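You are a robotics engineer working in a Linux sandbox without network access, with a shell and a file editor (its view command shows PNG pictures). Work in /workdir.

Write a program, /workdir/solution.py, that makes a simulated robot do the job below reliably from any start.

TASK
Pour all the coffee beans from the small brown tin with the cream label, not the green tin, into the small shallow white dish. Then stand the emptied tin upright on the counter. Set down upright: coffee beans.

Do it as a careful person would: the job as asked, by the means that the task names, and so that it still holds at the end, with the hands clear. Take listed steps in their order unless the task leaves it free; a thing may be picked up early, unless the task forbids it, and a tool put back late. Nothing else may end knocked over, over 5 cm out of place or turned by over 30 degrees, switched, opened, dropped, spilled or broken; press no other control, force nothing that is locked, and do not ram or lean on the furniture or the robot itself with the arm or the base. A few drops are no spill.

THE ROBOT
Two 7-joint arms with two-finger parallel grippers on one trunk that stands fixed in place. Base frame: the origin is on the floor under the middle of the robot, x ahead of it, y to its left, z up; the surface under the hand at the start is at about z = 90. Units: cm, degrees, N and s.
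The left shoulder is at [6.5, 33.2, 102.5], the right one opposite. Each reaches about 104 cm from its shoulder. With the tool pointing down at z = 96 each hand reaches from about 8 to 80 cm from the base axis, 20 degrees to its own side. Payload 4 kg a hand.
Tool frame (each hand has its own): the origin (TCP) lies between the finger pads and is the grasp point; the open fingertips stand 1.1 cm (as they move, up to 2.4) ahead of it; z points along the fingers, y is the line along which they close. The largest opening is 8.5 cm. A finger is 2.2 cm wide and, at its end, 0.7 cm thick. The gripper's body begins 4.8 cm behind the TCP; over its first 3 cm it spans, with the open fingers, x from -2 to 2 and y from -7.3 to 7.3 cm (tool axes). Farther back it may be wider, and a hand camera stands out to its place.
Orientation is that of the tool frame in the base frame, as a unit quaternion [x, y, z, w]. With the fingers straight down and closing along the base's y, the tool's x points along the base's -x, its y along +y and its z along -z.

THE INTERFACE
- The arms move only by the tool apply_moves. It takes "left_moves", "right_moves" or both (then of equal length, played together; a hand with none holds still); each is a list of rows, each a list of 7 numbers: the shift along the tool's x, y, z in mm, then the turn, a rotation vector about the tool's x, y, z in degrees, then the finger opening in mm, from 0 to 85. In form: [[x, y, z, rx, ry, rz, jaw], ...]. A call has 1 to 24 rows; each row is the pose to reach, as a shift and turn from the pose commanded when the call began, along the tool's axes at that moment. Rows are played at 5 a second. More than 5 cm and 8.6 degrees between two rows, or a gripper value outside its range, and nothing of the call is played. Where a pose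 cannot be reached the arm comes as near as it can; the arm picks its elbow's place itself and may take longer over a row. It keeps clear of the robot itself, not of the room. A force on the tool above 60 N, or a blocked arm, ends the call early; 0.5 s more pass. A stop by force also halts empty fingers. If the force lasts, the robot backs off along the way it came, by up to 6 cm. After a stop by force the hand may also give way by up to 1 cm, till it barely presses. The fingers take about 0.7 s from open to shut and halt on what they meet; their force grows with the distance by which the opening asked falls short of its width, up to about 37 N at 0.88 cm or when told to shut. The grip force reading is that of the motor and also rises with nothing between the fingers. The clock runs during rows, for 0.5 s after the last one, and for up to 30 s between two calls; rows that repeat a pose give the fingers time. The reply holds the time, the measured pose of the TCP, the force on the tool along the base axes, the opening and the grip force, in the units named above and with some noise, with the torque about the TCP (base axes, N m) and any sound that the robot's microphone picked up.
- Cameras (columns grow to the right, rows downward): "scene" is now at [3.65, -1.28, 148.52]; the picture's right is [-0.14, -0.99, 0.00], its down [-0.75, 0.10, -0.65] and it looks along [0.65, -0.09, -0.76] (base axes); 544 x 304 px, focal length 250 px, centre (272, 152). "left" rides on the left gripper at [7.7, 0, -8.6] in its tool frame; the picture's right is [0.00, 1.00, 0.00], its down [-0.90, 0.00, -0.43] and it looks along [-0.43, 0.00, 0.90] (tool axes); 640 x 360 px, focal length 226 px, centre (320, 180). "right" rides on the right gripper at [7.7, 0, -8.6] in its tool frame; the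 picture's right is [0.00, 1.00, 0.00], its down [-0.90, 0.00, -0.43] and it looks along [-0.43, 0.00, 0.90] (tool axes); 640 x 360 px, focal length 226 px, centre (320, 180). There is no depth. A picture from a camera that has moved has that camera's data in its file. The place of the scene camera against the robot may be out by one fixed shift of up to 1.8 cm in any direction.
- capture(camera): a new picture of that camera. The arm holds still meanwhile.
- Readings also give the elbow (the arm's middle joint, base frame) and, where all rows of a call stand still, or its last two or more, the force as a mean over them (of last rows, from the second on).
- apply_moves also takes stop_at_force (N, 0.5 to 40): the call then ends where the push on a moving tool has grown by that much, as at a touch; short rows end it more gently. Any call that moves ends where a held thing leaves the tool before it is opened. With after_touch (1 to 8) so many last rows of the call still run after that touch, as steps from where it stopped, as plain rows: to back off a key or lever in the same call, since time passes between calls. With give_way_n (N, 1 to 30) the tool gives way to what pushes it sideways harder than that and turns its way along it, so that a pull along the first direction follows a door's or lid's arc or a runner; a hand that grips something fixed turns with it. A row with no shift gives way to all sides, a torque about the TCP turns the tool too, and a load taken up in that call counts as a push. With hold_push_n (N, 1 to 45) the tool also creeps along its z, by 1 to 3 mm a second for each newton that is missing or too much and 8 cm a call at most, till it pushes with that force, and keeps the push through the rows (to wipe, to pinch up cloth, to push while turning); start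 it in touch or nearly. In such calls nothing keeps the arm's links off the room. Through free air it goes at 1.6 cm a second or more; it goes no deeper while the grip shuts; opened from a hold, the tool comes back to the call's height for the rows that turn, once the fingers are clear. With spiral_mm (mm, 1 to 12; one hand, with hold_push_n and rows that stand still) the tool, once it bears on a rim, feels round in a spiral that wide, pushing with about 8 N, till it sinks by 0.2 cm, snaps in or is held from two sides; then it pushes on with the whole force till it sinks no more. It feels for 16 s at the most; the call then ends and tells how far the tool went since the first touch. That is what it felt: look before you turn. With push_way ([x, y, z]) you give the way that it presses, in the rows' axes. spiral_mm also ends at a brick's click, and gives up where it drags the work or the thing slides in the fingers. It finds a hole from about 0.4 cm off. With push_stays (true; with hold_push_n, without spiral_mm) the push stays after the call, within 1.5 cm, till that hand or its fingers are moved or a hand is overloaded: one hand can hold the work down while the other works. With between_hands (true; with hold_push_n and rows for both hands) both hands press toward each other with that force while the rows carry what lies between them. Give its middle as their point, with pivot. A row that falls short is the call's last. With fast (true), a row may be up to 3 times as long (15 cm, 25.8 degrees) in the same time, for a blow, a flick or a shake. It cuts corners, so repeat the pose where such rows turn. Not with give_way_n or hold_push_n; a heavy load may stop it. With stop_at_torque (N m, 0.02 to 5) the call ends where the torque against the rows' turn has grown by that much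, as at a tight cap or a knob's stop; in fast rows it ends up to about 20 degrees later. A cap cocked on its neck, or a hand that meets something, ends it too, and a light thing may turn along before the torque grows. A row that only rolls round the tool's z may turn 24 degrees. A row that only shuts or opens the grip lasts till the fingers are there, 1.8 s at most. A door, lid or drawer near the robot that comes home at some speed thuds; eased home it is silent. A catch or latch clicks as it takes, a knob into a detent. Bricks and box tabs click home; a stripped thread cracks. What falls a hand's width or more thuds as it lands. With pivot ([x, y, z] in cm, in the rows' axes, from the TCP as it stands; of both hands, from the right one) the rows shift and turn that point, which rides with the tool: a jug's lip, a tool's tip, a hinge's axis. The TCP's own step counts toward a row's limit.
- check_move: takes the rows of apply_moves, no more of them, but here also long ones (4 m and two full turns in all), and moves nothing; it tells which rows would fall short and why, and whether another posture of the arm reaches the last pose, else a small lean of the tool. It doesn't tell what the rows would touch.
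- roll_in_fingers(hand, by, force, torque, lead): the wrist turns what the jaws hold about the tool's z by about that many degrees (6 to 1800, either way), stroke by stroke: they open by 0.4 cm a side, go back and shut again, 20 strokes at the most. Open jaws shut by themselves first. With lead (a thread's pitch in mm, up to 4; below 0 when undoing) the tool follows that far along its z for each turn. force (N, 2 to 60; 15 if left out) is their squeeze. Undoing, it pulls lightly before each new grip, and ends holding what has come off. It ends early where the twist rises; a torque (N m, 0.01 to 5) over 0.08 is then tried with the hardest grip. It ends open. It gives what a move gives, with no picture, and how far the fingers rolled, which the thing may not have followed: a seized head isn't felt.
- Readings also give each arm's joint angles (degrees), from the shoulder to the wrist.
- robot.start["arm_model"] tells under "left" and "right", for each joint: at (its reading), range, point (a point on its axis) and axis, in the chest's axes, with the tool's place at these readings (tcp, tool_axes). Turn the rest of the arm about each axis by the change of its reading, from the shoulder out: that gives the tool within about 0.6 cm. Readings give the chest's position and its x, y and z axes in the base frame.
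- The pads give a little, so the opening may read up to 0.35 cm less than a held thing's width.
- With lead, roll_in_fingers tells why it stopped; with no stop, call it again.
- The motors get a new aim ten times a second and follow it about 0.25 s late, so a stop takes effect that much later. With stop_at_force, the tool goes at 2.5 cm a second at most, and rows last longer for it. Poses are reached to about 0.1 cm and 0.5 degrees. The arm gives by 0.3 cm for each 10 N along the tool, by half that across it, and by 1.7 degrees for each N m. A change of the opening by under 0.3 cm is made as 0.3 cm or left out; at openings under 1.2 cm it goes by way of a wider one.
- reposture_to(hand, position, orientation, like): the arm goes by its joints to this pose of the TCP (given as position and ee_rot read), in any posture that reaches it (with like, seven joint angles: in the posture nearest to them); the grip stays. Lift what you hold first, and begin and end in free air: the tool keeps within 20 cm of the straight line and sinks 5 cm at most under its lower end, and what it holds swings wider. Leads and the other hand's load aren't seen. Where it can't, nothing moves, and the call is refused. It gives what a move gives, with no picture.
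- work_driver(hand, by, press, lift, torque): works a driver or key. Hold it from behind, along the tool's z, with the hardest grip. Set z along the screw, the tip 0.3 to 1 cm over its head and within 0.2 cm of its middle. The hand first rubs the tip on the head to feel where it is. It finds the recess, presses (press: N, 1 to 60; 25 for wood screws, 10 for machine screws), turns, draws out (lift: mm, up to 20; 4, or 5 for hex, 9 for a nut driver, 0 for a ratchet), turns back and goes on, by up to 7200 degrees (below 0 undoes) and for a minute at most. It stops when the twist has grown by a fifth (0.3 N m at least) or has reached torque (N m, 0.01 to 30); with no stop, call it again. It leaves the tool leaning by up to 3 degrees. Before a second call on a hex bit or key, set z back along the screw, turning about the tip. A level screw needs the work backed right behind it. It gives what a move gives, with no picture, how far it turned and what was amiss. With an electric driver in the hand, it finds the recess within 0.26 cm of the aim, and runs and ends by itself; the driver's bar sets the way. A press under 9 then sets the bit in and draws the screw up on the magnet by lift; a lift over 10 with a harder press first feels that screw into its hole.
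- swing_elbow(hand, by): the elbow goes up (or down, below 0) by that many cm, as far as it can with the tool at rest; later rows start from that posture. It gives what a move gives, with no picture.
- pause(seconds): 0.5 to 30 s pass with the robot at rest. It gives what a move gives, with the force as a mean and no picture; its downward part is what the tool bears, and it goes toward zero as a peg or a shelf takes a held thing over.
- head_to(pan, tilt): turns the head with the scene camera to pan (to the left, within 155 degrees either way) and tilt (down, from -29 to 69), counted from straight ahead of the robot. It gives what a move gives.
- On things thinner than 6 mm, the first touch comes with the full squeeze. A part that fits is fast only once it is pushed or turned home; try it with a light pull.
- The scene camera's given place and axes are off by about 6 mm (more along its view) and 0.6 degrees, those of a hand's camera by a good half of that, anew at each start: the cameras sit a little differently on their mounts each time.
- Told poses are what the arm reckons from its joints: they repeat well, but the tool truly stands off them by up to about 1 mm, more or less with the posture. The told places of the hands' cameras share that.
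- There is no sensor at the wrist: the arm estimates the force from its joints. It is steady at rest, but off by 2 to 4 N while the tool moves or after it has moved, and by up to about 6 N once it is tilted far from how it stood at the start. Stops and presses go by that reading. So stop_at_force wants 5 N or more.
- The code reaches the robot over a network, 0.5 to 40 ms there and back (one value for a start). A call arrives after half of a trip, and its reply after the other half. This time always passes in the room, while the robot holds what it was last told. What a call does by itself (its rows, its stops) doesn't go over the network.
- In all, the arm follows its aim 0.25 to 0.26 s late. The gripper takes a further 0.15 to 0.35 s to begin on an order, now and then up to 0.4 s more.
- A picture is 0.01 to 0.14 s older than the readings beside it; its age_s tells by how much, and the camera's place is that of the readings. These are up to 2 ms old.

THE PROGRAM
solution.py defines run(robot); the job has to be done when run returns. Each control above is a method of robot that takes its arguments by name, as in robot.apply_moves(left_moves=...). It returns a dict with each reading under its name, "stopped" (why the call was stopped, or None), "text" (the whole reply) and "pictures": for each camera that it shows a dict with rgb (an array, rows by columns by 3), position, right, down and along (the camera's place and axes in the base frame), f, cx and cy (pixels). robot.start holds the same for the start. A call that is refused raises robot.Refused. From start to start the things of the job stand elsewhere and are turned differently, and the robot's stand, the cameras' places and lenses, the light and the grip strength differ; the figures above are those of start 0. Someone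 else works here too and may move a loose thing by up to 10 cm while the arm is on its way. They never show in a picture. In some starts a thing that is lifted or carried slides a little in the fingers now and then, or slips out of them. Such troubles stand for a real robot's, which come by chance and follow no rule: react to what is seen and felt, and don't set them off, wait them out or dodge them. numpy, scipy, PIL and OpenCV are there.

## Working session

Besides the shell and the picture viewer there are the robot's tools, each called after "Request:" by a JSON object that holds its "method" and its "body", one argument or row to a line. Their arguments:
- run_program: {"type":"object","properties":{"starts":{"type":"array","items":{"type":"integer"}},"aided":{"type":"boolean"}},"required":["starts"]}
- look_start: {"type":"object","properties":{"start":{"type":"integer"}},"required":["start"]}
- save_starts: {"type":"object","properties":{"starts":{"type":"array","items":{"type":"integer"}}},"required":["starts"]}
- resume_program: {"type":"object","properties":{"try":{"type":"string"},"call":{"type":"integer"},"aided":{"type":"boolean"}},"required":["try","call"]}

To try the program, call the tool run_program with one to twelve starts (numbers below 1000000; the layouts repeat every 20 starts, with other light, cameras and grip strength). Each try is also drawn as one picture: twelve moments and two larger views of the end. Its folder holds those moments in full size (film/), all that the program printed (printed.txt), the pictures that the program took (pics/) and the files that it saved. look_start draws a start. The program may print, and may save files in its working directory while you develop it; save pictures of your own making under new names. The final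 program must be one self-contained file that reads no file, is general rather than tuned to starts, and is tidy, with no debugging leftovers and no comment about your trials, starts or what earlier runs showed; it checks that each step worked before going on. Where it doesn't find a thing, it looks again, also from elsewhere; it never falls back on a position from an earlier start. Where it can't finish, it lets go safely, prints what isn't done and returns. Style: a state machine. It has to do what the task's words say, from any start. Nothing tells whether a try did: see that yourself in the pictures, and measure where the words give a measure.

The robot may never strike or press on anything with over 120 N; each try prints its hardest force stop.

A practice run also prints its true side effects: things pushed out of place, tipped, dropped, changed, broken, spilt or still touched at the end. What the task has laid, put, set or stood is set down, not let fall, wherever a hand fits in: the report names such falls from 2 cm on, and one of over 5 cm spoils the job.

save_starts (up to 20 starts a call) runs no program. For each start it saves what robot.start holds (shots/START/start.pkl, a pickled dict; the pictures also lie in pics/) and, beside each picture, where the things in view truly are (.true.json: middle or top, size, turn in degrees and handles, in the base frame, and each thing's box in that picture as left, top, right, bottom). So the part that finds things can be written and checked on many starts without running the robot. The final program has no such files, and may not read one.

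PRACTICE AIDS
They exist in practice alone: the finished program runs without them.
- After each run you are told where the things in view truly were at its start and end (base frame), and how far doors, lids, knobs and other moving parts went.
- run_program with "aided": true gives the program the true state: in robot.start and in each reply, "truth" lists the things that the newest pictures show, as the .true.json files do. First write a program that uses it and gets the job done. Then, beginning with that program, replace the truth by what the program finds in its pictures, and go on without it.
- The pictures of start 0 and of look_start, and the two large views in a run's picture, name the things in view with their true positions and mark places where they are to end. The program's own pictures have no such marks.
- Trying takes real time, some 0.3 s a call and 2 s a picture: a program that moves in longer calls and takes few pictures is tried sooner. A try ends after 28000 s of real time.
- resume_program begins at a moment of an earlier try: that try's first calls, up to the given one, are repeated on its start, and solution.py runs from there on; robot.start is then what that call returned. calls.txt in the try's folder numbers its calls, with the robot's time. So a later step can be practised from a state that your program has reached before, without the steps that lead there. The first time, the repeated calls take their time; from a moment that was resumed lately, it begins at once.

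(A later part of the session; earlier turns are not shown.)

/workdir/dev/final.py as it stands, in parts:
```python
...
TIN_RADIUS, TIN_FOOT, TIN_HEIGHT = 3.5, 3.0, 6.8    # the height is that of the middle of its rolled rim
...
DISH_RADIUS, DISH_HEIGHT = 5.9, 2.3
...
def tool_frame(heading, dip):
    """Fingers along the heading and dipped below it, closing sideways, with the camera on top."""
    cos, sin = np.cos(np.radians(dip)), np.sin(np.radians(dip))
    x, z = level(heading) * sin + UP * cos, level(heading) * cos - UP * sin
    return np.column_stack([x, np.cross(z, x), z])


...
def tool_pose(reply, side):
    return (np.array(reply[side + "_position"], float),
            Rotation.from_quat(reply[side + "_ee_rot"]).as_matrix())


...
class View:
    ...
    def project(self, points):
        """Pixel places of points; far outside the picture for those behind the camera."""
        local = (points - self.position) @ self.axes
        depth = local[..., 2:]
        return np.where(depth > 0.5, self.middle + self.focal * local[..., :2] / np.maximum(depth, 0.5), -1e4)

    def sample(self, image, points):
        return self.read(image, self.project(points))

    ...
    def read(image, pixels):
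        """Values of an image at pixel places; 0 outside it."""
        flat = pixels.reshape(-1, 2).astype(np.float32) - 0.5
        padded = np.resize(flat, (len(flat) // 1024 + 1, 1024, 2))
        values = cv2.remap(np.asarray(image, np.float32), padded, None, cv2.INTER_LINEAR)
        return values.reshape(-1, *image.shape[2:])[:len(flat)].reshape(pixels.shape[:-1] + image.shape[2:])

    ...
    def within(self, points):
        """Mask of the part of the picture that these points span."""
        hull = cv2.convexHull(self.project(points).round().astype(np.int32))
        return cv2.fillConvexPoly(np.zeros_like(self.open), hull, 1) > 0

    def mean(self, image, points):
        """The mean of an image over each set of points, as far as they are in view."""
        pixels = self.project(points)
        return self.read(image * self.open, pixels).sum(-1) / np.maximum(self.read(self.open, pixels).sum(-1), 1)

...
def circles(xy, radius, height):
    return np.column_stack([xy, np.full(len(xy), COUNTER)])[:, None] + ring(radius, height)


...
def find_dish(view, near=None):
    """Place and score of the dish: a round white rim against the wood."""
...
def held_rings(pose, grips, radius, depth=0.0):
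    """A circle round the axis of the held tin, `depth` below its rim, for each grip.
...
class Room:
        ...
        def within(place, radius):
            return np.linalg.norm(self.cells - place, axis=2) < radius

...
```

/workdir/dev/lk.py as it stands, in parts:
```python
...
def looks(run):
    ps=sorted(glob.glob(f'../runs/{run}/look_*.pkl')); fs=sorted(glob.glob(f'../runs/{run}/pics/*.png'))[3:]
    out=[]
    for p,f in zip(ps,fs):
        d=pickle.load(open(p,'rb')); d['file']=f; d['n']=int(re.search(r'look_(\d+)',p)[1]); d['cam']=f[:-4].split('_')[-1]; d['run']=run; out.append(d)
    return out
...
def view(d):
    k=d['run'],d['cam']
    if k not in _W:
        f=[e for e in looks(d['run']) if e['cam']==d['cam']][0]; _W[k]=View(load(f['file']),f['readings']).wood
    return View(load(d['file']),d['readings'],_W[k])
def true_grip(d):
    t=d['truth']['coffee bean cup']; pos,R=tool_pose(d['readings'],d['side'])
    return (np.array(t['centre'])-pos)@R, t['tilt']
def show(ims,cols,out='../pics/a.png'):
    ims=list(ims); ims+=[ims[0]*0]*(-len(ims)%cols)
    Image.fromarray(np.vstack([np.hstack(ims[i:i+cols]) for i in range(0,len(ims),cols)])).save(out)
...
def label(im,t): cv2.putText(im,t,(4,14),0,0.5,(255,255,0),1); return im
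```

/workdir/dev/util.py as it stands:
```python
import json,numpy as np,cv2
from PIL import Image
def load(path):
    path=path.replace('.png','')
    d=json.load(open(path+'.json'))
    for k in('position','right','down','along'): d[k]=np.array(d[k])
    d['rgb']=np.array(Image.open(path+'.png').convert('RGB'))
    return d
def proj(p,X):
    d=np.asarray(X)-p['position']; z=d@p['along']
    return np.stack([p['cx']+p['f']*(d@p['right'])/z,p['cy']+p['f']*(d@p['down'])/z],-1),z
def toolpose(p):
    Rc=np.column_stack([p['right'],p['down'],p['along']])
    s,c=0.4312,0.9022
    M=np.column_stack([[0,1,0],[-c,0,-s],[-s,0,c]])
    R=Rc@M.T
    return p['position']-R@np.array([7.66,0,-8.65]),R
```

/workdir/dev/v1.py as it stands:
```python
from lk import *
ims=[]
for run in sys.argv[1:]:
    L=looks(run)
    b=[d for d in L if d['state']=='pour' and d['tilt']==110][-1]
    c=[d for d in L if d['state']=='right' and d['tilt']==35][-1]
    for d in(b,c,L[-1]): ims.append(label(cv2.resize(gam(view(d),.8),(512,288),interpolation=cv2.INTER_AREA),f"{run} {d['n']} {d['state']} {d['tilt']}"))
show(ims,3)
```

Request:
{"method": "run_program", "body": {
  "starts": [33,34,35,36,38,49,50,57,59,68,51,66],
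  "aided": true
}}

```text
start 33: the program ran to its end; ended at 112 s after 66 calls; force stops 0; side effects: none; picture: runs/017_start33/film.png
truly, at the start (base frame, cm): coffee bean cup middle [63.1, 11.9, 93.5], turned -102.0 degrees; butter dish middle [41.8, 18.8, 91.2], turned 118.0 degrees; main counter top [67.5, 50.0, 90.0], turned 180.0 degrees; ground coffee tin middle [65.0, -4.0, 94.0], turned -90.0 degrees; teaspoon middle [62.0, -17.0, 90.4], turned -176.0 degrees
truly, at the end (base frame, cm): coffee bean cup middle [53.1, 26.5, 93.5], turned 130.0 degrees; butter dish middle [41.8, 18.8, 91.2], turned 118.0 degrees; orange half middle [64.5, 21.5, 91.7], turned 180.0 degrees; orange half middle [72.6, 23.8, 91.7], turned 180.0 degrees; juice glass middle [80.0, 39.0, 95.4], turned 180.0 degrees; citrus press middle [80.5, 39.0, 100.2], turned -90.0 degrees; orange half middle [80.5, 20.5, 91.7], turned 180.0 degrees; coffee mug middle [63.1, -51.2, 94.8], turned -140.0 degrees; junk drawer middle [59.8, 55.0, 74.3], slid to 0.0 (shut 0.0, open 42.1); citrus press lever middle [90.2, 39.0, 122.5], turned to 100.0 degrees (shut 0.0, open 100.0); waffle iron lid middle [78.7, 64.0, 98.9], turned to -0.0 degrees (shut 0.0, open 100.0); ground coffee tin middle [65.0, -4.0, 94.0], turned -90.0 degrees; waffle iron middle [78.9, 64.0, 94.3], turned -90.0 degrees; grounds cup middle [83.5, 5.0, 94.6], turned -90.0 degrees; coffee mill middle [85.0, 5.0, 105.2], turned -90.0 degrees
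truly, parts that move: coffee maker switch turns from -8 (shut) to 8 (open) degrees: -8 at the start, -8 to -8 on the way, -8 at the end; tea drawer slides from 0 (shut) to 421 (open) mm: 0 at the start, 0 to 0 on the way, 0 at the end; coffee mill crank turns from 0 (shut) to 360 (open) degrees: 0 at the start, 0 to 0 on the way, 0 at the end; junk drawer slides from 0 (shut) to 421 (open) mm: 0 at the start, 0 to 0 on the way, 0 at the end; waffle iron lid turns from 0 (shut) to 100 (open) degrees: -0 at the start, -0 to -0 on the way, -0 at the end; citrus press lever turns from 0 (shut) to 100 (open) degrees: 100 at the start, 100 to 100 on the way, 100 at the end
Not done: no beans were seen in the dish.
surve inspe verif plan get_r reach grasp lift carry aim pour check right set_d lower let_g verif repor

start 34: the program ran to its end; ended at 142 s after 80 calls; force stops 0; side effects: none; picture: runs/017_start34/film.png
truly, at the start (base frame, cm): coffee bean cup middle [70.0, 0.7, 93.5], turned -84.0 degrees; butter dish middle [45.1, -24.6, 91.2], turned 102.0 degrees; main counter top [72.5, 45.0, 90.0], turned 180.0 degrees; ground coffee tin middle [70.0, -9.0, 94.0], turned -90.0 degrees; orange half middle [69.5, 16.5, 91.7], turned 180.0 degrees; teaspoon middle [67.0, -22.0, 90.4], turned -176.0 degrees; orange half middle [77.6, 18.8, 91.7], turned 180.0 degrees; coffee mill crank middle [89.0, -6.5, 111.1], turned to 0.0 degrees (shut 0.0, open 360.0)
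truly, at the end (base frame, cm): coffee bean cup middle [57.2, -17.2, 93.5], turned -106.0 degrees; butter dish middle [45.1, -24.6, 91.2], turned 102.0 degrees; main counter top [72.5, 45.0, 90.0], turned 180.0 degrees; ground coffee tin middle [70.0, -9.0, 94.0], turned -90.0 degrees; teaspoon middle [67.0, -22.0, 90.4], turned -176.0 degrees; coffee filter basket middle [82.8, -28.0, 112.7], turned -90.0 degrees; coffee carafe middle [80.6, -28.0, 100.0], turned 180.0 degrees; tea drawer middle [65.3, -13.9, 74.5], slid to 0.0 (shut 0.0, open 42.1); coffee mill crank middle [89.0, -6.5, 111.1], turned to 0.0 degrees (shut 0.0, open 360.0); orange half middle [69.5, 16.5, 91.7], turned 180.0 degrees; grounds cup middle [88.5, 0.0, 94.6], turned -90.0 degrees; coffee maker shower arm middle [86.1, -30.9, 120.3], turned to 0.0 degrees (shut 0.0, open 80.0); coffee mill middle [90.0, 0.0, 105.2], turned -90.0 degrees; coffee maker middle [84.0, -35.0, 104.5], turned -90.0 degrees; coffee maker switch middle [74.2, -44.0, 92.0], turned to -8.0 degrees (shut -8.0, open 8.0); orange half middle [77.6, 18.8, 91.7], turned 180.0 degrees
truly, parts that move: coffee mill crank turns from 0 (shut) to 360 (open) degrees: 0 at the start, 0 to 0 on the way, 0 at the end; tea drawer slides from 0 (shut) to 421 (open) mm: 0 at the start, 0 to 0 on the way, 0 at the end; coffee maker shower arm turns from 0 (shut) to 80 (open) degrees: 0 at the start, 0 to 0 on the way, 0 at the end; coffee maker switch turns from -8 (shut) to 8 (open) degrees: -8 at the start, -8 to -8 on the way, -8 at the end
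Done: the beans are in the dish and the empty tin stands on the counter.
surve inspe verif plan get_r reach grasp lift carry set_d lower let_g verif plan get_r reach grasp lift carry aim pour check right set_d lower let_g verif repor

start 35: the program ran to its end; ended at 105 s after 62 calls; force stops 0; side effects: none; picture: runs/017_start35/film.png
truly, at the start (base frame, cm): coffee bean cup middle [64.9, 33.4, 93.5], turned 116.0 degrees; butter dish middle [53.4, 8.2, 91.2], turned -171.0 degrees; main counter top [72.5, 50.0, 90.0], turned 180.0 degrees; ground coffee tin middle [70.0, -4.0, 94.0], turned -90.0 degrees; teaspoon middle [67.0, -17.0, 90.4], turned -176.0 degrees; coffee filter basket middle [82.8, -23.0, 112.7], turned -90.0 degrees; coffee mill crank middle [89.0, -1.5, 111.1], turned to 0.0 degrees (shut 0.0, open 360.0); orange half middle [69.5, 21.5, 91.7], turned 180.0 degrees; coffee carafe middle [80.6, -23.0, 100.0], turned 180.0 degrees
truly, at the end (base frame, cm): coffee bean cup middle [57.2, 25.4, 93.5], turned 115.0 degrees; butter dish middle [53.4, 8.2, 91.2], turned -171.0 degrees; main counter top [72.5, 50.0, 90.0], turned 180.0 degrees; orange half middle [69.5, 21.5, 91.7], turned 180.0 degrees; orange half middle [77.6, 23.8, 91.7], turned 180.0 degrees; juice glass middle [85.0, 39.0, 95.4], turned 180.0 degrees; citrus press middle [85.5, 39.0, 100.2], turned -90.0 degrees; orange half middle [85.5, 20.5, 91.7], turned 180.0 degrees; ground coffee tin middle [70.0, -4.0, 94.0], turned -90.0 degrees; coffee mug middle [68.1, -51.2, 94.8], turned -140.0 degrees; junk drawer middle [64.8, 55.0, 74.3], slid to 0.0 (shut 0.0, open 42.1)
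truly, parts that move: coffee mill crank turns from 0 (shut) to 360 (open) degrees: 0 at the start, 0 to 0 on the way, 0 at the end; waffle iron switch turns from -8 (shut) to 8 (open) degrees: -8 at the start, -8 to -8 on the way, -8 at the end; citrus press lever turns from 0 (shut) to 100 (open) degrees: 100 at the start, 100 to 100 on the way, 100 at the end; waffle iron lid turns from 0 (shut) to 100 (open) degrees: -0 at the start, -0 to -0 on the way, -0 at the end; junk drawer slides from 0 (shut) to 421 (open) mm: 0 at the start, 0 to 0 on the way, 0 at the end; tea drawer slides from 0 (shut) to 421 (open) mm: 0 at the start, 0 to 0 on the way, 0 at the end
Done: the beans are in the dish and the empty tin stands on the counter.
surve inspe verif plan get_r reach grasp lift carry aim pour check right set_d lower let_g verif repor

start 36: the program ran to its end; ended at 112 s after 65 calls; force stops 0; side effects: none; picture: runs/017_start36/film.png
truly, at the start (base frame, cm): coffee bean cup middle [53.3, 14.3, 93.5], turned -136.0 degrees; butter dish middle [48.1, -17.8, 91.2], turned -29.0 degrees; main counter top [72.5, 45.0, 90.0], turned -180.0 degrees; orange half middle [69.5, 16.5, 91.7], turned -180.0 degrees
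truly, at the end (base frame, cm): coffee bean cup middle [57.7, -7.0, 93.5], turned -156.0 degrees; butter dish middle [48.1, -17.8, 91.2], turned -29.0 degrees; main counter top [72.5, 45.0, 90.0], turned -180.0 degrees; ground coffee tin middle [70.0, -9.0, 94.0], turned -90.0 degrees; orange half middle [69.5, 16.5, 91.7], turned -180.0 degrees; teaspoon middle [67.0, -22.0, 90.4], turned -176.0 degrees; orange half middle [77.6, 18.8, 91.7], turned -180.0 degrees; coffee mill crank middle [89.0, -6.5, 111.1], turned to 0.0 degrees (shut 0.0, open 360.0); grounds cup middle [88.5, 0.0, 94.6], turned -90.0 degrees; coffee mill middle [90.0, 0.0, 105.2], turned -90.0 degrees; tea drawer middle [65.3, -13.9, 74.5], slid to 0.0 (shut 0.0, open 42.1); coffee filter basket middle [82.8, -28.0, 112.7], turned -90.0 degrees; coffee carafe middle [80.6, -28.0, 100.0], turned -180.0 degrees; coffee mug middle [68.1, -56.2, 94.8], turned -140.0 degrees
truly, parts that move: junk drawer slides from 0 (shut) to 421 (open) mm: 0 at the start, 0 to 0 on the way, 0 at the end; tea drawer slides from 0 (shut) to 421 (open) mm: 0 at the start, 0 to 0 on the way, 0 at the end; coffee mill crank turns from 0 (shut) to 360 (open) degrees: 0 at the start, 0 to 0 on the way, 0 at the end; coffee maker switch turns from -8 (shut) to 8 (open) degrees: -8 at the start, -8 to -8 on the way, -8 at the end; coffee maker shower arm turns from 0 (shut) to 80 (open) degrees: 0 at the start, 0 to 0 on the way, 0 at the end
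Done: the beans are in the dish and the empty tin stands on the counter.
surve inspe verif plan get_r reach grasp lift carry aim pour check right set_d lower let_g verif repor

start 38: the program ran to its end; ended at 108 s after 65 calls; force stops 0; side effects: none; picture: runs/017_start38/film.png
truly, at the start (base frame, cm): coffee bean cup middle [71.6, 23.2, 93.5], turned -122.0 degrees; butter dish middle [52.2, 4.3, 91.2], turned 44.0 degrees; main counter top [77.5, 40.0, 90.0], turned 180.0 degrees
truly, at the end (base frame, cm): coffee bean cup middle [57.5, 17.2, 93.5], turned -174.0 degrees; butter dish middle [52.2, 4.3, 91.2], turned 44.0 degrees; main counter top [77.5, 40.0, 90.0], turned 180.0 degrees; orange half middle [74.5, 11.5, 91.7], turned 180.0 degrees; orange half middle [82.6, 13.8, 91.7], turned 180.0 degrees; juice glass middle [90.0, 29.0, 95.4], turned 180.0 degrees; citrus press middle [90.5, 29.0, 100.2], turned -90.0 degrees; orange half middle [90.5, 10.5, 91.7], turned 180.0 degrees; junk drawer middle [69.8, 45.0, 74.3], slid to 0.0 (shut 0.0, open 42.1)
truly, parts that move: citrus press lever turns from 0 (shut) to 100 (open) degrees: 100 at the start, 100 to 100 on the way, 100 at the end; waffle iron switch turns from -8 (shut) to 8 (open) degrees: -8 at the start, -8 to -8 on the way, -8 at the end; waffle iron lid turns from 0 (shut) to 100 (open) degrees: -0 at the start, -0 to -0 on the way, -0 at the end; junk drawer slides from 0 (shut) to 421 (open) mm: 0 at the start, 0 to 0 on the way, 0 at the end; tea drawer slides from 0 (shut) to 421 (open) mm: 0 at the start, 0 to 0 on the way, 0 at the end
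Done: the beans are in the dish and the empty tin stands on the counter.
surve inspe verif plan get_r reach grasp lift carry aim pour check right set_d lower let_g verif repor

start 49: the program ran to its end; ended at 105 s after 60 calls; force stops 0; side effects: none; picture: runs/017_start49/film.png
truly, at the start (base frame, cm): coffee bean cup middle [65.2, -3.6, 93.5], turned -45.0 degrees; butter dish middle [44.9, 1.0, 91.2], turned 59.0 degrees; main counter top [72.5, 40.0, 90.0], turned 180.0 degrees; ground coffee tin middle [70.0, -14.0, 94.0], turned -90.0 degrees; orange half middle [69.5, 11.5, 91.7], turned 180.0 degrees; teaspoon middle [67.0, -27.0, 90.4], turned -176.0 degrees
truly, at the end (base frame, cm): coffee bean cup middle [56.3, -9.5, 93.5], turned -125.0 degrees; butter dish middle [44.9, 1.0, 91.2], turned 59.0 degrees; main counter top [72.5, 40.0, 90.0], turned 180.0 degrees; ground coffee tin middle [70.0, -14.0, 94.0], turned -90.0 degrees; orange half middle [69.5, 11.5, 91.7], turned 180.0 degrees; orange half middle [77.6, 13.8, 91.7], turned 180.0 degrees; coffee mill crank middle [89.0, -11.5, 111.1], turned to 0.0 degrees (shut 0.0, open 360.0); teaspoon middle [67.0, -27.0, 90.4], turned -176.0 degrees; grounds cup middle [88.5, -5.0, 94.6], turned -90.0 degrees; coffee mill middle [90.0, -5.0, 105.2], turned -90.0 degrees; tea drawer middle [65.3, -18.9, 74.5], slid to 0.0 (shut 0.0, open 42.1); coffee filter basket middle [82.8, -33.0, 112.7], turned -90.0 degrees; coffee carafe middle [80.6, -33.0, 100.0], turned 180.0 degrees; juice glass middle [85.0, 29.0, 95.4], turned 180.0 degrees; coffee mug middle [68.0, -61.2, 94.8], turned -140.0 degrees; citrus press middle [85.5, 29.0, 100.2], turned -90.0 degrees
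truly, parts that move: coffee mill crank turns from 0 (shut) to 360 (open) degrees: 0 at the start, 0 to 0 on the way, 0 at the end; tea drawer slides from 0 (shut) to 421 (open) mm: 0 at the start, 0 to 0 on the way, 0 at the end; coffee maker switch turns from -8 (shut) to 8 (open) degrees: -8 at the start, -8 to -8 on the way, -8 at the end
Done: the beans are in the dish and the empty tin stands on the counter.
surve inspe verif plan get_r reach grasp lift carry aim pour check right set_d lower let_g verif repor

start 50: the program ran to its end; ended at 124 s after 68 calls; force stops 0; side effects: none; picture: runs/017_start50/film.png
truly, at the start (base frame, cm): coffee bean cup middle [73.7, 1.4, 93.5], turned -42.0 degrees; butter dish middle [58.5, 5.8, 91.2], turned 133.0 degrees; main counter top [77.5, 45.0, 90.0], turned 180.0 degrees
truly, at the end (base frame, cm): coffee bean cup middle [63.2, -7.4, 93.5], turned 28.0 degrees; butter dish middle [58.5, 5.8, 91.2], turned 133.0 degrees; main counter top [77.5, 45.0, 90.0], turned 180.0 degrees; ground coffee tin middle [75.0, -9.0, 94.0], turned -90.0 degrees; teaspoon middle [72.0, -22.0, 90.4], turned -176.0 degrees; coffee filter basket middle [87.8, -28.0, 112.7], turned -90.0 degrees; coffee carafe middle [85.6, -28.0, 100.0], turned 180.0 degrees; tea drawer middle [70.3, -13.9, 74.5], slid to 0.0 (shut 0.0, open 42.1); coffee mill crank middle [94.0, -6.5, 111.1], turned to 0.0 degrees (shut 0.0, open 360.0); orange half middle [74.5, 16.5, 91.7], turned 180.0 degrees; coffee maker shower arm middle [91.1, -30.9, 120.3], turned to 0.0 degrees (shut 0.0, open 80.0); grounds cup middle [93.5, 0.0, 94.6], turned -90.0 degrees; coffee mill middle [95.0, 0.0, 105.2], turned -90.0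 degrees; coffee maker middle [89.0, -35.0, 104.5], turned -90.0 degrees; orange half middle [82.6, 18.8, 91.7], turned 180.0 degrees
truly, parts that move: coffee mill crank turns from 0 (shut) to 360 (open) degrees: 0 at the start, 0 to 0 on the way, 0 at the end; tea drawer slides from 0 (shut) to 421 (open) mm: 0 at the start, 0 to 0 on the way, 0 at the end; coffee maker shower arm turns from 0 (shut) to 80 (open) degrees: 0 at the start, 0 to 0 on the way, 0 at the end
Done: the beans are in the dish and the empty tin stands on the counter.
surve inspe verif plan get_r reach grasp lift carry aim pour check right set_d lower let_g verif repor

start 57: the program ran to its end; ended at 134 s after 73 calls; force stops 0; side effects: none; picture: runs/017_start57/film.png
truly, at the start (base frame, cm): coffee bean cup middle [69.3, 0.9, 93.5], turned 24.0 degrees; butter dish middle [44.4, 15.1, 91.2], turned 117.0 degrees; main counter top [67.5, 45.0, 90.0], turned 180.0 degrees; ground coffee tin middle [65.0, -9.0, 94.0], turned -90.0 degrees; teaspoon middle [62.0, -22.0, 90.4], turned -176.0 degrees
truly, at the end (base frame, cm): coffee bean cup middle [55.0, 4.3, 93.5], turned 110.0 degrees; butter dish middle [44.4, 15.1, 91.2], turned 117.0 degrees; main counter top [67.5, 45.0, 90.0], turned 180.0 degrees; ground coffee tin middle [65.0, -9.0, 94.0], turned -90.0 degrees; orange half middle [64.5, 16.5, 91.7], turned 180.0 degrees; teaspoon middle [62.0, -22.0, 90.4], turned -176.0 degrees; coffee mill crank middle [84.0, -6.5, 111.1], turned to 0.0 degrees (shut 0.0, open 360.0); orange half middle [72.6, 18.8, 91.7], turned 180.0 degrees; grounds cup middle [83.5, 0.0, 94.6], turned -90.0 degrees; coffee mill middle [85.0, 0.0, 105.2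], turned -90.0 degrees; tea drawer middle [60.3, -13.9, 74.5], slid to 0.0 (shut 0.0, open 42.1); coffee filter basket middle [77.8, -28.0, 112.7], turned -90.0 degrees; coffee carafe middle [75.6, -28.0, 100.0], turned 180.0 degrees; orange half middle [80.5, 15.5, 91.7], turned 180.0 degrees; coffee maker shower arm middle [81.1, -30.9, 120.3], turned to 0.0 degrees (shut 0.0, open 80.0); waffle iron switch middle [67.0, 61.5, 92.8], turned to -8.0 degrees (shut -8.0, open 8.0)
truly, parts that move: coffee maker shower arm turns from 0 (shut) to 80 (open) degrees: 0 at the start, 0 to 0 on the way, 0 at the end; tea drawer slides from 0 (shut) to 421 (open) mm: 0 at the start, 0 to 0 on the way, 0 at the end; coffee mill crank turns from 0 (shut) to 360 (open) degrees: 0 at the start, 0 to 0 on the way, 0 at the end; waffle iron switch turns from -8 (shut) to 8 (open) degrees: -8 at the start, -8 to -8 on the way, -8 at the end
Done: the beans are in the dish and the empty tin stands on the counter.
surve inspe verif plan get_r reach grasp lift carry aim pour check right set_d lower let_g verif repor

start 59: the program ran to its end; ended at 108 s after 55 calls; force stops 0; side effects: none; picture: runs/017_start59/film.png
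truly, at the start (base frame, cm): coffee bean cup middle [73.0, 2.6, 93.5], turned -113.0 degrees; butter dish middle [54.6, -5.0, 91.2], turned 81.0 degrees; main counter top [72.5, 45.0, 90.0], turned 180.0 degrees; teaspoon middle [67.0, -22.0, 90.4], turned -176.0 degrees; ground coffee tin middle [70.0, -9.0, 94.0], turned -90.0 degrees; orange half middle [69.5, 16.5, 91.7], turned 180.0 degrees; coffee filter basket middle [82.8, -28.0, 112.7], turned -90.0 degrees
truly, at the end (base frame, cm): coffee bean cup middle [60.7, 8.1, 93.5], turned -99.0 degrees; butter dish middle [54.6, -5.0, 91.2], turned 81.0 degrees; main counter top [72.5, 45.0, 90.0], turned 180.0 degrees; orange half middle [69.5, 16.5, 91.7], turned 180.0 degrees; ground coffee tin middle [70.0, -9.0, 94.0], turned -90.0 degrees; orange half middle [77.6, 18.8, 91.7], turned 180.0 degrees; orange half middle [85.5, 15.5, 91.7], turned 180.0 degrees; grounds cup middle [88.5, 0.0, 94.6], turned -90.0 degrees; coffee mill crank middle [89.0, -6.5, 111.1], turned to 0.0 degrees (shut 0.0, open 360.0); coffee mill middle [90.0, 0.0, 105.2], turned -90.0 degrees; teaspoon middle [67.0, -22.0, 90.4], turned -176.0 degrees; juice glass middle [85.0, 34.0, 95.4], turned 180.0 degrees; tea drawer middle [65.3, -13.9, 74.5], slid to 0.0 (shut 0.0, open 42.1); citrus press middle [85.5, 34.0, 100.2], turned -90.0 degrees
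truly, parts that move: coffee mill crank turns from 0 (shut) to 360 (open) degrees: 0 at the start, 0 to 0 on the way, 0 at the end; tea drawer slides from 0 (shut) to 421 (open) mm: 0 at the start, 0 to 0 on the way, 0 at the end; coffee maker switch turns from -8 (shut) to 8 (open) degrees: -8 at the start, -8 to -8 on the way, -8 at the end
Done: the beans are in the dish and the empty tin stands on the counter.
surve inspe verif plan get_r reach grasp lift carry aim pour check right set_d lower let_g verif repor

start 68: the program ran to its end; ended at 111 s after 59 calls; force stops 0; side effects: none; picture: runs/017_start68/film.png
truly, at the start (base frame, cm): coffee bean cup middle [71.8, 1.0, 93.5], turned -18.0 degrees; butter dish middle [47.2, -18.0, 91.2], turned -84.0 degrees; main counter top [72.5, 45.0, 90.0], turned 180.0 degrees; waffle iron switch middle [72.0, 61.5, 92.8], turned to -8.0 degrees (shut -8.0, open 8.0); waffle iron lid middle [83.7, 59.0, 98.9], turned to -0.0 degrees (shut 0.0, open 100.0); toaster browning dial middle [70.2, 83.0, 93.8], turned to 100.0 degrees (shut 0.0, open 250.0); teaspoon middle [67.0, -22.0, 90.4], turned -176.0 degrees
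truly, at the end (base frame, cm): coffee bean cup middle [56.0, -8.6, 93.5], turned -40.0 degrees; butter dish middle [47.2, -18.0, 91.2], turned -84.0 degrees; main counter top [72.5, 45.0, 90.0], turned 180.0 degrees; ground coffee tin middle [70.0, -9.0, 94.0], turned -90.0 degrees; teaspoon middle [67.0, -22.0, 90.4], turned -176.0 degrees; orange half middle [69.5, 16.5, 91.7], turned 180.0 degrees; tea drawer middle [65.3, -13.9, 74.5], slid to 0.0 (shut 0.0, open 42.1); coffee mill crank middle [89.0, -6.5, 111.1], turned to 0.0 degrees (shut 0.0, open 360.0); orange half middle [77.6, 18.8, 91.7], turned 180.0 degrees; grounds cup middle [88.5, 0.0, 94.6], turned -90.0 degrees; coffee filter basket middle [82.8, -28.0, 112.7], turned -90.0 degrees; coffee carafe middle [80.6, -28.0, 100.0], turned 180.0 degrees; coffee mill middle [90.0, 0.0, 105.2], turned -90.0 degrees; orange half middle [85.5, 15.5, 91.7], turned 180.0 degrees
truly, parts that move: waffle iron switch turns from -8 (shut) to 8 (open) degrees: -8 at the start, -8 to -8 on the way, -8 at the end; waffle iron lid turns from 0 (shut) to 100 (open) degrees: -0 at the start, -0 to -0 on the way, -0 at the end; toaster browning dial turns from 0 (shut) to 250 (open) degrees: 100 at the start, 100 to 100 on the way, 100 at the end; coffee mill crank turns from 0 (shut) to 360 (open) degrees: 0 at the start, 0 to 0 on the way, 0 at the end; tea drawer slides from 0 (shut) to 421 (open) mm: 0 at the start, 0 to 0 on the way, 0 at the end; coffee maker shower arm turns from 0 (shut) to 80 (open) degrees: 0 at the start, 0 to 0 on the way, 0 at the end; coffee maker switch turns from -8 (shut) to 8 (open) degrees: -8 at the start, -8 to -8 on the way, -8 at the end
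Done: the beans are in the dish and the empty tin stands on the counter.
surve inspe verif plan get_r reach grasp lift carry aim pour check right set_d lower let_g verif repor

start 51: the program ran to its end; ended at 103 s after 58 calls; force stops 0; side effects: none; picture: runs/017_start51/film.png
truly, at the start (base frame, cm): coffee bean cup middle [67.6, 9.8, 93.5], turned 106.0 degrees; butter dish middle [51.1, 23.3, 91.2], turned 46.0 degrees; main counter top [72.5, 50.0, 90.0], turned -180.0 degrees; ground coffee tin middle [70.0, -4.0, 94.0], turned -90.0 degrees; teaspoon middle [67.0, -17.0, 90.4], turned -176.0 degrees; orange half middle [69.5, 21.5, 91.7], turned -180.0 degrees
truly, at the end (base frame, cm): coffee bean cup middle [60.2, 10.6, 93.5], turned 129.0 degrees; butter dish middle [51.1, 23.3, 91.2], turned 46.0 degrees; main counter top [72.5, 50.0, 90.0], turned -180.0 degrees; ground coffee tin middle [70.0, -4.0, 94.0], turned -90.0 degrees; orange half middle [69.5, 21.5, 91.7], turned -180.0 degrees; teaspoon middle [67.0, -17.0, 90.4], turned -176.0 degrees; orange half middle [77.6, 23.8, 91.7], turned -180.0 degrees; coffee mill crank middle [89.0, -1.5, 111.1], turned to 0.0 degrees (shut 0.0, open 360.0); grounds cup middle [88.5, 5.0, 94.6], turned -90.0 degrees; coffee mill middle [90.0, 5.0, 105.2], turned -90.0 degrees; orange half middle [85.5, 20.5, 91.7], turned -180.0 degrees; tea drawer middle [65.3, -8.9, 74.5], slid to 0.0 (shut 0.0, open 42.1); coffee filter basket middle [82.8, -23.0, 112.7], turned -90.0 degrees; coffee carafe middle [80.6, -23.0, 100.0], turned -180.0 degrees; coffee mug middle [68.1, -51.2, 94.8], turned -140.0 degrees
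truly, parts that move: coffee mill crank turns from 0 (shut) to 360 (open) degrees: 0 at the start, 0 to 0 on the way, 0 at the end; tea drawer slides from 0 (shut) to 421 (open) mm: 0 at the start, 0 to 0 on the way, 0 at the end; junk drawer slides from 0 (shut) to 421 (open) mm: 0 at the start, 0 to 0 on the way, 0 at the end
Done: the beans are in the dish and the empty tin stands on the counter.
surve inspe verif plan get_r reach grasp lift carry aim pour check right set_d lower let_g verif repor

start 66: the program ran to its end; ended at 116 s after 63 calls; force stops 0; side effects: none; picture: runs/017_start66/film.png
truly, at the start (base frame, cm): coffee bean cup middle [40.6, 8.8, 93.5], turned 11.0 degrees; butter dish middle [49.8, -22.6, 91.2], turned -72.0 degrees; main counter top [67.5, 45.0, 90.0], turned 180.0 degrees; orange half middle [64.5, 16.5, 91.7], turned 180.0 degrees; ground coffee tin middle [65.0, -9.0, 94.0], turned -90.0 degrees; teaspoon middle [62.0, -22.0, 90.4], turned -176.0 degrees
truly, at the end (base frame, cm): coffee bean cup middle [42.1, -39.9, 93.5], turned 18.0 degrees; butter dish middle [49.8, -22.6, 91.2], turned -72.0 degrees; main counter top [67.5, 45.0, 90.0], turned 180.0 degrees; teaspoon middle [62.0, -22.0, 90.4], turned -176.0 degrees; coffee maker switch middle [69.2, -44.0, 92.0], turned to -8.0 degrees (shut -8.0, open 8.0); coffee mug middle [63.1, -56.2, 94.8], turned -140.0 degrees; ground coffee tin middle [65.0, -9.0, 94.0], turned -90.0 degrees; coffee filter basket middle [77.8, -28.0, 112.7], turned -90.0 degrees; coffee carafe middle [75.6, -28.0, 100.0], turned 180.0 degrees; coffee maker tank middle [79.0, -44.2, 102.2], turned -90.0 degrees; coffee maker middle [79.0, -35.0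, 104.5], turned -90.0 degrees; coffee maker shower arm middle [81.1, -30.9, 120.3], turned to 0.0 degrees (shut 0.0, open 80.0); tea drawer middle [60.3, -13.9, 74.5], slid to 0.0 (shut 0.0, open 42.1)
truly, parts that move: coffee maker shower arm turns from 0 (shut) to 80 (open) degrees: 0 at the start, 0 to 0 on the way, 0 at the end; tea drawer slides from 0 (shut) to 421 (open) mm: 0 at the start, 0 to 0 on the way, 0 at the end; junk drawer slides from 0 (shut) to 421 (open) mm: 0 at the start, 0 to 0 on the way, 0 at the end; coffee maker switch turns from -8 (shut) to 8 (open) degrees: -8 at the start, -8 to -8 on the way, -8 at the end; coffee mill crank turns from 0 (shut) to 360 (open) degrees: 0 at the start, 0 to 0 on the way, 0 at the end
Done: the beans are in the dish and the empty tin stands on the counter.
surve inspe verif plan get_r reach grasp lift carry aim pour check right set_d lower let_g verif repor
```

```bash
cd /workdir/dev; python3 ev.py $(cd ../runs; ls -d 017_*); grep -E "==|dish|beans" ../runs/017_start33/log.txt | cut -c1-120 | tail -32; python3 v1.py 017_start33 017_start66 017_start34 017_start59
```

```text
33 l h-110 s-75 {} gerr [0.4 0.2 0.4] q [ 56 135 132 107 134] e 128 sw 2 derr [0.2 0.7] pile [1.3 0. ] 0.49 tilt 129 0
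34 r h-80 s-75 {} gerr [0.3 0.1 0.8] q [ 70 127 127 105 123] e 117 sw 2 derr [1.  0.6] pile [2.  0.1] 0.4 tilt 130 2 carry0:[-0.3 -1.5] carry0:[0.1 0.6] carry0:[0.1 0.6] pour100:[0.2 0.5]
35 l h-40 s-68 {} gerr [0.1 0.1 0. ] q [ 72 137  95  79 142] e 132 sw 8 derr [-0.4  0.2] pile [1.1 0.4] 0.67 tilt 129 1
36 l h-80 s-75 {} gerr [0.6 0.3 0.4] q [ 73 124 105  89 131] e 129 sw 7 derr [ 0.7 -0.4] pile [ 1.6 -0. ] 0.52 tilt 130 2 lift0:[-0.1 -0.7] pour80:[-0.   0.6] pour100:[0.1 0.6]
38 l h-50 s-68 {} gerr [0.3 0.2 0.6] q [ 78 136  97  76 136] e 132 sw 9 derr [ 0.1 -0.1] pile [ 1.3 -0.1] 0.66 tilt 130 3
49 l h-100 s-85 {} gerr [0.3 0.2 0.4] q [ 41 129 115  95 133] e 127 sw 2 derr [-0.1  0.1] pile [0.4 0.3] 0.74 tilt 130 1
50 r h40 s75 {} gerr [0.1 0.1 0.2] q [ 76 134 107  76 146] e 121 sw 9 derr [0.3 0.2] pile [ 0.9 -0.1] 0.71 tilt 130 0
51 l h70 s75 {} gerr [0.2 0.1 0.4] q [ 65 131 125  99 133] e 125 sw 2 derr [0.1 0.1] pile [ 1.6 -0.2] 0.57 tilt 130 0
57 r h90 s68 {} gerr [0.8 0.3 0.5] q [ 78 130 120  83 160] e 116 sw 10 derr [-0.1  0.1] pile [ 1.3 -0.6] 0.55 tilt 131 2
59 r h-40 s-68 {} gerr [0.5 0.2 0.5] q [ 66 137 114  93 133] e 121 sw 0 derr [0.7 0.3] pile [ 1.1 -0. ] 0.57 tilt 130 0
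66 l h-60 s85 {} gerr [0.3 0.1 0.4] q [ 87 130 123  84 142] e 124 sw 5 derr [-0.7  0.5] pile [0.2 0.5] 0.64 tilt 131 1 right95:[0.2 0.6]
68 r h-70 s-75 {} gerr [0.5 0.2 0.2] q [ 76 129 125 104 131] e 121 sw 2 derr [ 0.5 -0. ] pile [ 1.6 -0.2] 0.51 tilt 130 2
== carry
      find_dish [40.01 17.11] 0.0
      find_dish [40.01 17.11] 0.0
      find_dish [40.01 17.11] 0.0
      find_dish [40.01 17.11] 0.0
      find_dish [39.01  3.89] 0.65
      find_dish [39.79  6.45] 0.54
      find_dish [40.13 19.23] 0.5
== aim
      find_dish [33.01  9.66] 0.5
      find_dish [40.58 19.23] 0.59
== pour
      find_dish [40.9  19.73] 0.4
      find_dish [39.4  19.26] 0.5
      find_dish [40.46 16.29] 0.31
      find_dish [44.71 22.66] 0.39
      find_dish [38.24 20.58] 0.41
== check_empty
      beans_in_tin False
== right
      find_dish [40.38 19.95] 0.4
      find_dish [40.5  19.38] 0.48
      find_dish [32.71 10.94] 0.52
      find_dish [42.29  8.86] 0.67
== set_down
      find_dish [39.98  8.84] 0.57
      find_dish [41.66 27.24] 0.49
== lower
== let_go
== verify
      find_dish [29.51 21.04] 0.5
== report
```

View /workdir/pics/a.png

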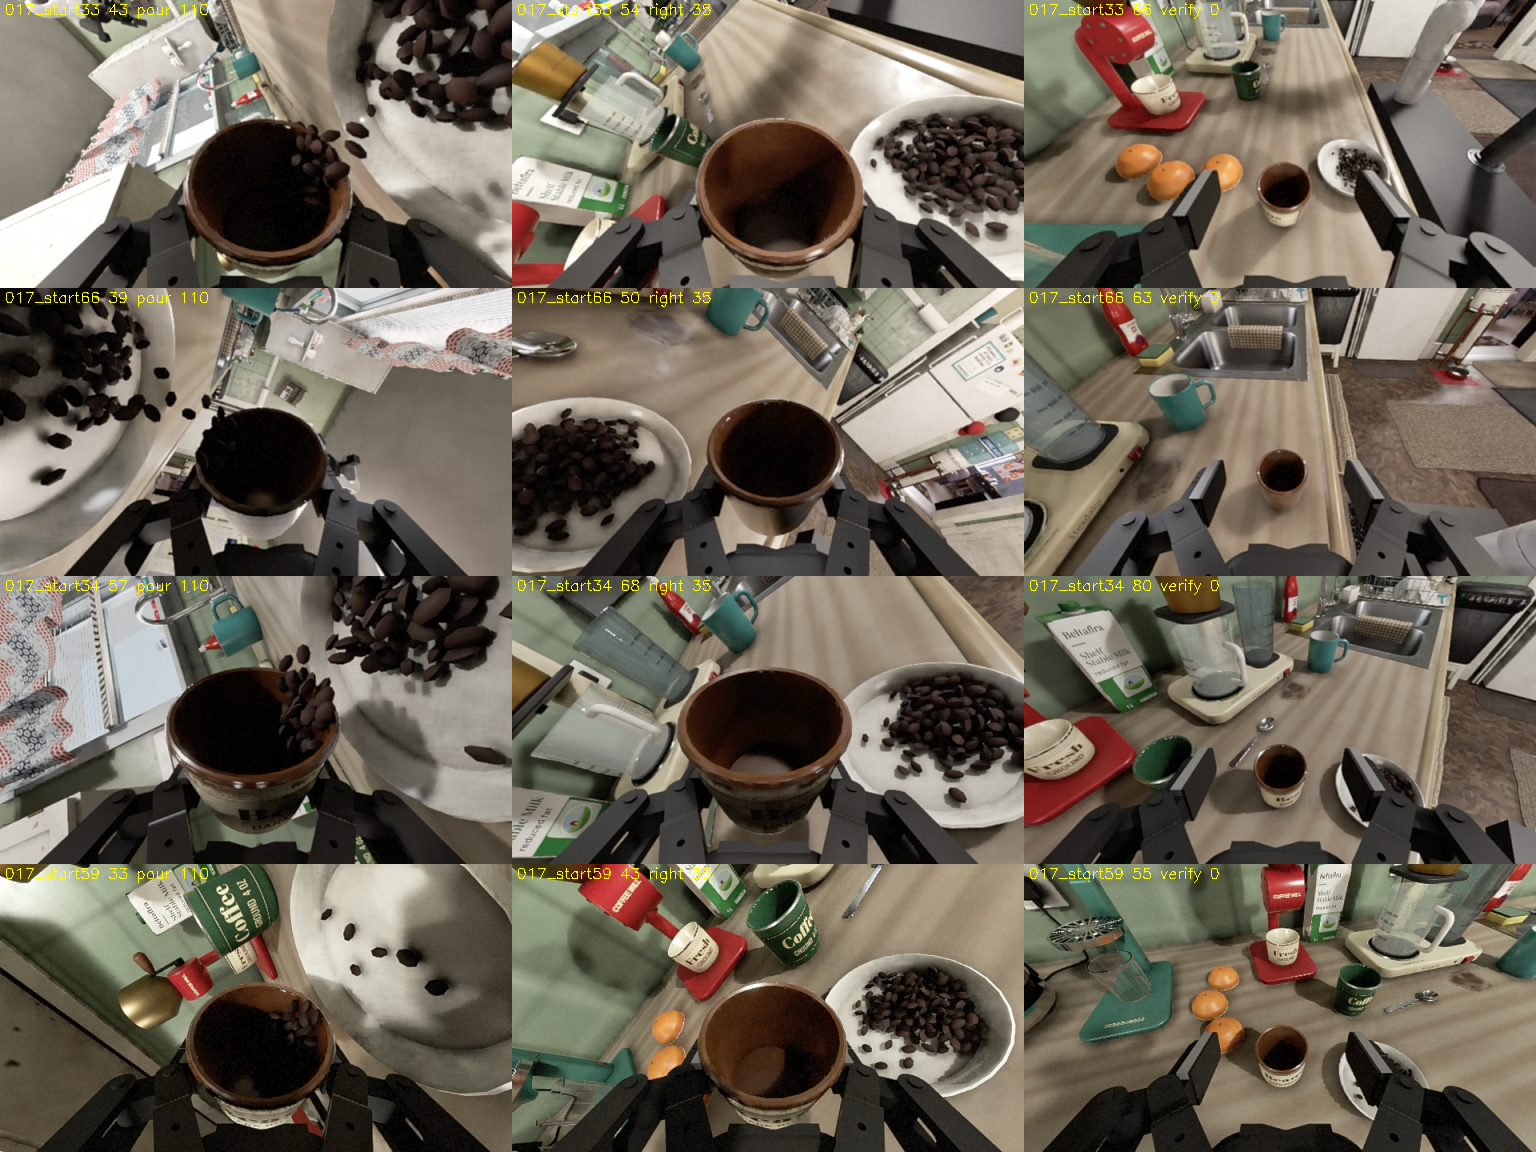

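```bash
cd /workdir/dev; cat lk.py; cat > t20.py <<'E'
from lk import *
import os
HELD=('grasp','lift','carry','aim','pour','check_empty','right','set_down')
for run in sorted(os.listdir('../runs')):
    if run[:3]<'012' or run[:3] in('015','016'): continue
    L=[d for d in looks(run) if d['state'] in HELD and d['cam']==d['side']]
    i=max(k for k,d in enumerate(L) if d['state']=='grasp'); L=L[i:]
    g=np.array([tool_frame(0,22)@true_grip(d)[0] for d in L]); g-=g[0]
    w=[d['readings'][d['side']+'_width'] for d in L]
    print(run[:3],run[9:],f"w{w[0]:.2f}>{w[-1]:.2f} f{L[0]['readings'][L[0]['side']+'_grip_force']:.0f} t{L[-1]['readings']['time_s']-L[0]['readings']['time_s']:.0f}",' '.join(f"{10*x:.0f}" for x in g[:,2]))
E
python3 t20.py
```

```text
import glob,json,sys,pickle,time,re
from util import *
exec(open('final.py').read())
np.set_printoptions(precision=2,suppress=True,linewidth=200)
def looks(run):
    ps=sorted(glob.glob(f'../runs/{run}/look_*.pkl')); fs=sorted(glob.glob(f'../runs/{run}/pics/*.png'))[3:]
    out=[]
    for p,f in zip(ps,fs):
        d=pickle.load(open(p,'rb')); d['file']=f; d['n']=int(re.search(r'look_(\d+)',p)[1]); d['cam']=f[:-4].split('_')[-1]; d['run']=run; out.append(d)
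    return out
_W={}
def view(d):
    k=d['run'],d['cam']
    if k not in _W:
        f=[e for e in looks(d['run']) if e['cam']==d['cam']][0]; _W[k]=View(load(f['file']),f['readings']).wood
    return View(load(d['file']),d['readings'],_W[k])
def true_grip(d):
    t=d['truth']['coffee bean cup']; pos,R=tool_pose(d['readings'],d['side'])
    return (np.array(t['centre'])-pos)@R, t['tilt']
def show(ims,cols,out='../pics/a.png'):
    ims=list(ims); ims+=[ims[0]*0]*(-len(ims)%cols)
    Image.fromarray(np.vstack([np.hstack(ims[i:i+cols]) for i in range(0,len(ims),cols)])).save(out)
def gam(v,g=0.6): return np.ascontiguousarray((255*(v.rgb/255)**g).astype('uint8'))
def label(im,t): cv2.putText(im,t,(4,14),0,0.5,(255,255,0),1); return im
012 17 w6.72>6.44 f39 t56 0 0 -7 -6 -7 -6 -6 -1 -1 -2 1 1 1 1 1 6 8 8
012 22 w6.69>6.69 f34 t46 0 0 -0 0 1 0 1 0 1 1 1 1 1 0 0 -0 1
012 26 w6.56>6.56 f31 t58 0 -1 -1 -0 0 -0 -0 -0 0 0 0 -0 1 0 -1 -0 -1 -1
012 30 w6.56>6.48 f34 t44 0 0 -0 -0 3 1 1 7 6 6 7 6 7 6 6 7
012 39 w6.71>6.71 f28 t45 0 0 0 0 0 -0 0 -0 0 -0 1 0 0 -0 1 1
013 37 w6.72>6.76 f29 t66 0 0 -9 -9 -9 -8 -9 -9 -8 -8 -8 -9 -9 -8 -8 -9 -9 -9 -9 -8 -9
013 42 w6.64>6.55 f21 t49 0 -0 1 0 1 0 0 3 3 3 3 3 3 3 2 3 3 3
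013 46 w6.56>6.32 f25 t60 0 2 2 2 2 7 12 12 12 12 12 12 12 12 12 12 18 17 18
014 20 w6.56>6.53 f21 t54 0 1 1 -0 -0 0 -0 0 -0 -0 -0 2 3 2 2 2 3
014 21 w6.67>6.55 f42 t52 0 0 1 1 1 1 1 1 1 1 1 1 1 2 1 1 1
014 23 w6.67>6.67 f26 t55 0 -0 1 -0 0 0 1 1 1 0 1 1 0 1 1 -0 -0
014 24 w6.68>6.68 f24 t64 0 0 1 0 1 -0 0 1 1 1 0 0 1 1 0 0 1 1 1 0 -0
014 25 w6.63>6.67 f40 t49 0 -12 -9 -8 -8 -8 -9 -8 -8 -9 -9 -9 -8 -9 -8 -8 -8 -9 -8
017 33 w6.72>6.72 f26 t56 0 -0 -0 0 0 0 -0 0 -0 -0 -1 1 0 0 -0 -0 0 1 0 0 -0 -0
017 34 w6.64>6.31 f32 t50 0 1 1 7 12 13 13 13 13 18 21 22 21 21 21 21 21 21 21
017 35 w6.59>6.59 f21 t52 0 0 0 1 0 0 -0 0 0 0 0 0 0 1 0 0 1
017 36 w6.70>6.47 f43 t56 0 -7 -8 -7 -8 -8 -7 -7 -1 5 4 4 8 6 7 6 6 6 6
017 38 w6.60>6.60 f28 t54 0 -0 0 1 1 0 1 1 1 1 2 2 1 1 1 0 1 0
017 49 w6.55>6.55 f26 t50 0 -0 0 -0 0 0 -1 -1 -2 -1 -1 -1 -1 -1 -1 -1 -0 0 0
017 50 w6.72>6.72 f36 t58 0 1 0 -0 1 1 -0 1 1 1 0 1 1 1 1 0 0 0 0
017 51 w6.68>6.68 f21 t48 0 -0 0 0 -0 -0 0 0 -0 1 0 0 0 0 -1 -0 0 0
017 57 w6.66>6.66 f42 t69 0 1 0 0 -0 -0 1 -0 0 0 0 1 0 0 1 1 0 -0 -1 -0 -0
017 59 w6.67>6.67 f34 t43 0 1 1 -0 1 1 1 0 0 -0 0 1 1 1 1 0 0
017 66 w6.68>6.48 f39 t58 0 -0 -0 0 1 0 0 1 1 -0 0 -0 0 7 7 7 7 7 6
017 68 w6.72>6.60 f28 t48 0 -0 0 -0 -0 -0 2 1 2 1 1 2 2 3 2 3 3 3
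```

```bash
cd /workdir/dev; cat > t21.py <<'E'
from lk import *
import os,importlib
HELD=('lift','carry','aim','pour','check_empty','right','set_down')
def prepared(d):
    v=view(d)
    if d['state'] in HELD and d['cam']==d['side']:
        pose=tool_pose(d['readings'],d['side']); last=d['grip']+d['bias']
        v.open[v.within(np.vstack([held_rings(pose,last[None],TIN_RADIUS+0.3,z)[0] for z in (0,TIN_HEIGHT)]))]=0
    return v
def all_looks(first='012'):
    for run in sorted(os.listdir('../runs')):
        if run[:3]>=first: yield from looks(run)
if __name__=='__main__':
    exec(open(sys.argv[2]).read()) if len(sys.argv)>2 else None
    out=[]
    for k,d in enumerate(all_looks()):
        if k%2!=int(sys.argv[1]): continue
        v=prepared(d); t=np.array(d['truth']['butter dish']['centre'][:2])
        near=None if d['state']=='survey' else t+[.2,-.2]
        p,s=find_dish(v,near)
        vis=v.mean(np.ones_like(v.open),circles(t[None],DISH_RADIUS,DISH_HEIGHT)); vis=v.sample(v.open,circles(t[None],DISH_RADIUS,DISH_HEIGHT)).mean()
        out.append((d['run'],d['n'],d['state'],float(d['tilt']),d['cam'],float(np.linalg.norm(p-t)),s,float(vis)))
    pickle.dump(out,open(f'/tmp/dish{sys.argv[1]}.pkl','wb'))
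E
cat > t22.py <<'E'
import pickle,numpy as np
R=pickle.load(open('/tmp/dish0.pkl','rb'))+pickle.load(open('/tmp/dish1.pkl','rb'))
F=sorted([r for r in R if r[5]>3],key=lambda r:-r[6]); print(len(R),'false:',[(r[0][4:],r[1],r[2],round(r[6],2),round(r[7],1)) for r in F[:10]])
F=sorted([r for r in R if 1.2<r[5]<=3],key=lambda r:-r[6]); print('off:',[(r[0][4:],r[1],r[2],round(r[5],1),round(r[6],2)) for r in F[:8]])
for st in ('survey','verify','reach','lift','carry','aim','pour','right','set_down'):
    S=np.array([r[6] if r[5]<3 else 0 for r in R if r[2]==st and r[7]>0.3]); E=np.array([r[5] for r in R if r[2]==st and r[6]>.75 and r[5]<3])
    print(st,len(S),np.percentile(S,[2,10,25,50,75]).round(2),'err',np.percentile(E,[50,90,100]).round(2) if len(E) else '')
E
time (python3 t21.py 0 & python3 t21.py 1; wait); python3 t22.py
```

```text
854 false: [('start39', 39, 'right', 0.69, 0.3), ('start33', 56, 'right', 0.67, 0.4), ('start35', 41, 'pour', 0.66, 0.5), ('start22', 48, 'set_down', 0.65, 0.1), ('start50', 45, 'pour', 0.64, 0.7), ('start49', 54, 'set_down', 0.64, 0.1), ('start21', 65, 'set_down', 0.64, 0.8), ('start33', 32, 'carry', 0.63, 0.4), ('start49', 40, 'pour', 0.63, 0.5), ('start49', 25, 'carry', 0.63, 0.3)]
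off: [('start46', 3, 'survey', 1.3, 1.0), ('start26', 3, 'survey', 2.0, 0.99), ('start46', 7, 'verify', 1.2, 0.99), ('start46', 17, 'lift', 1.5, 0.99), ('start46', 20, 'carry', 1.2, 0.99), ('start66', 12, 'reach', 1.5, 0.96), ('start26', 7, 'verify', 1.8, 0.95), ('start46', 12, 'reach', 2.0, 0.95)]
survey 76 [0.87 0.93 0.98 1.   1.  ] err [0.42 0.89 2.05]
verify 59 [0.26 0.51 0.77 0.9  0.99] err [0.49 0.98 1.79]
reach 42 [0.63 0.71 0.8  0.9  0.96] err [0.93 1.63 2.03]
lift 17 [0.58 0.62 0.71 0.85 0.93] err [1.05 1.48 1.54]
carry 88 [0.   0.42 0.55 0.71 0.9 ] err [0.58 1.01 1.22]
aim 66 [0.45 0.55 0.61 0.72 0.86] err [0.43 0.84 1.49]
pour 141 [0.   0.   0.   0.58 0.73] err [0.46 1.25 1.81]
right 114 [0.   0.   0.42 0.56 0.68] err [0.37 0.54 1.06]
set_down 56 [0.   0.   0.32 0.57 0.71] err [0.55 0.6  0.69]
real	1m45.795s
user	3m27.624s
sys	0m2.360s
```

```bash
cd /workdir/dev; cat > v3.py <<'E'
from t21 import *
if len(sys.argv)>2 and sys.argv[-1].endswith('.py'): exec(open(sys.argv.pop()).read())
ims=[]
for a in sys.argv[1:]:
    run,ns=a.split(':'); L={d['n']:d for d in looks(run)}
    for n in ns.split(','):
        d=L[int(n)]; v=prepared(d); t=np.array(d['truth']['butter dish']['centre'][:2]); p,s=find_dish(v,t+[.2,-.2])
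        im=gam(v,.9); im[v.open==0]//=2
        for xy,c in((t,(0,255,0)),(p,(255,0,0))):
            for u in v.project(circles(xy[None],DISH_RADIUS,DISH_HEIGHT))[0]: cv2.circle(im,tuple(int(x) for x in u),2,c,-1)
        ims.append(label(cv2.resize(im,(512,288),interpolation=cv2.INTER_AREA),f"{run} {d['n']} {d['state']} {d['tilt']} {s:.2f}"))
show(ims,3)
E
python3 v3.py 012_start39:39 017_start33:56,32,36,66 017_start35:41 012_start22:48 017_start50:45 014_start21:65 015_start28:46,85 017_start49:25
```

```text
(no output)
```

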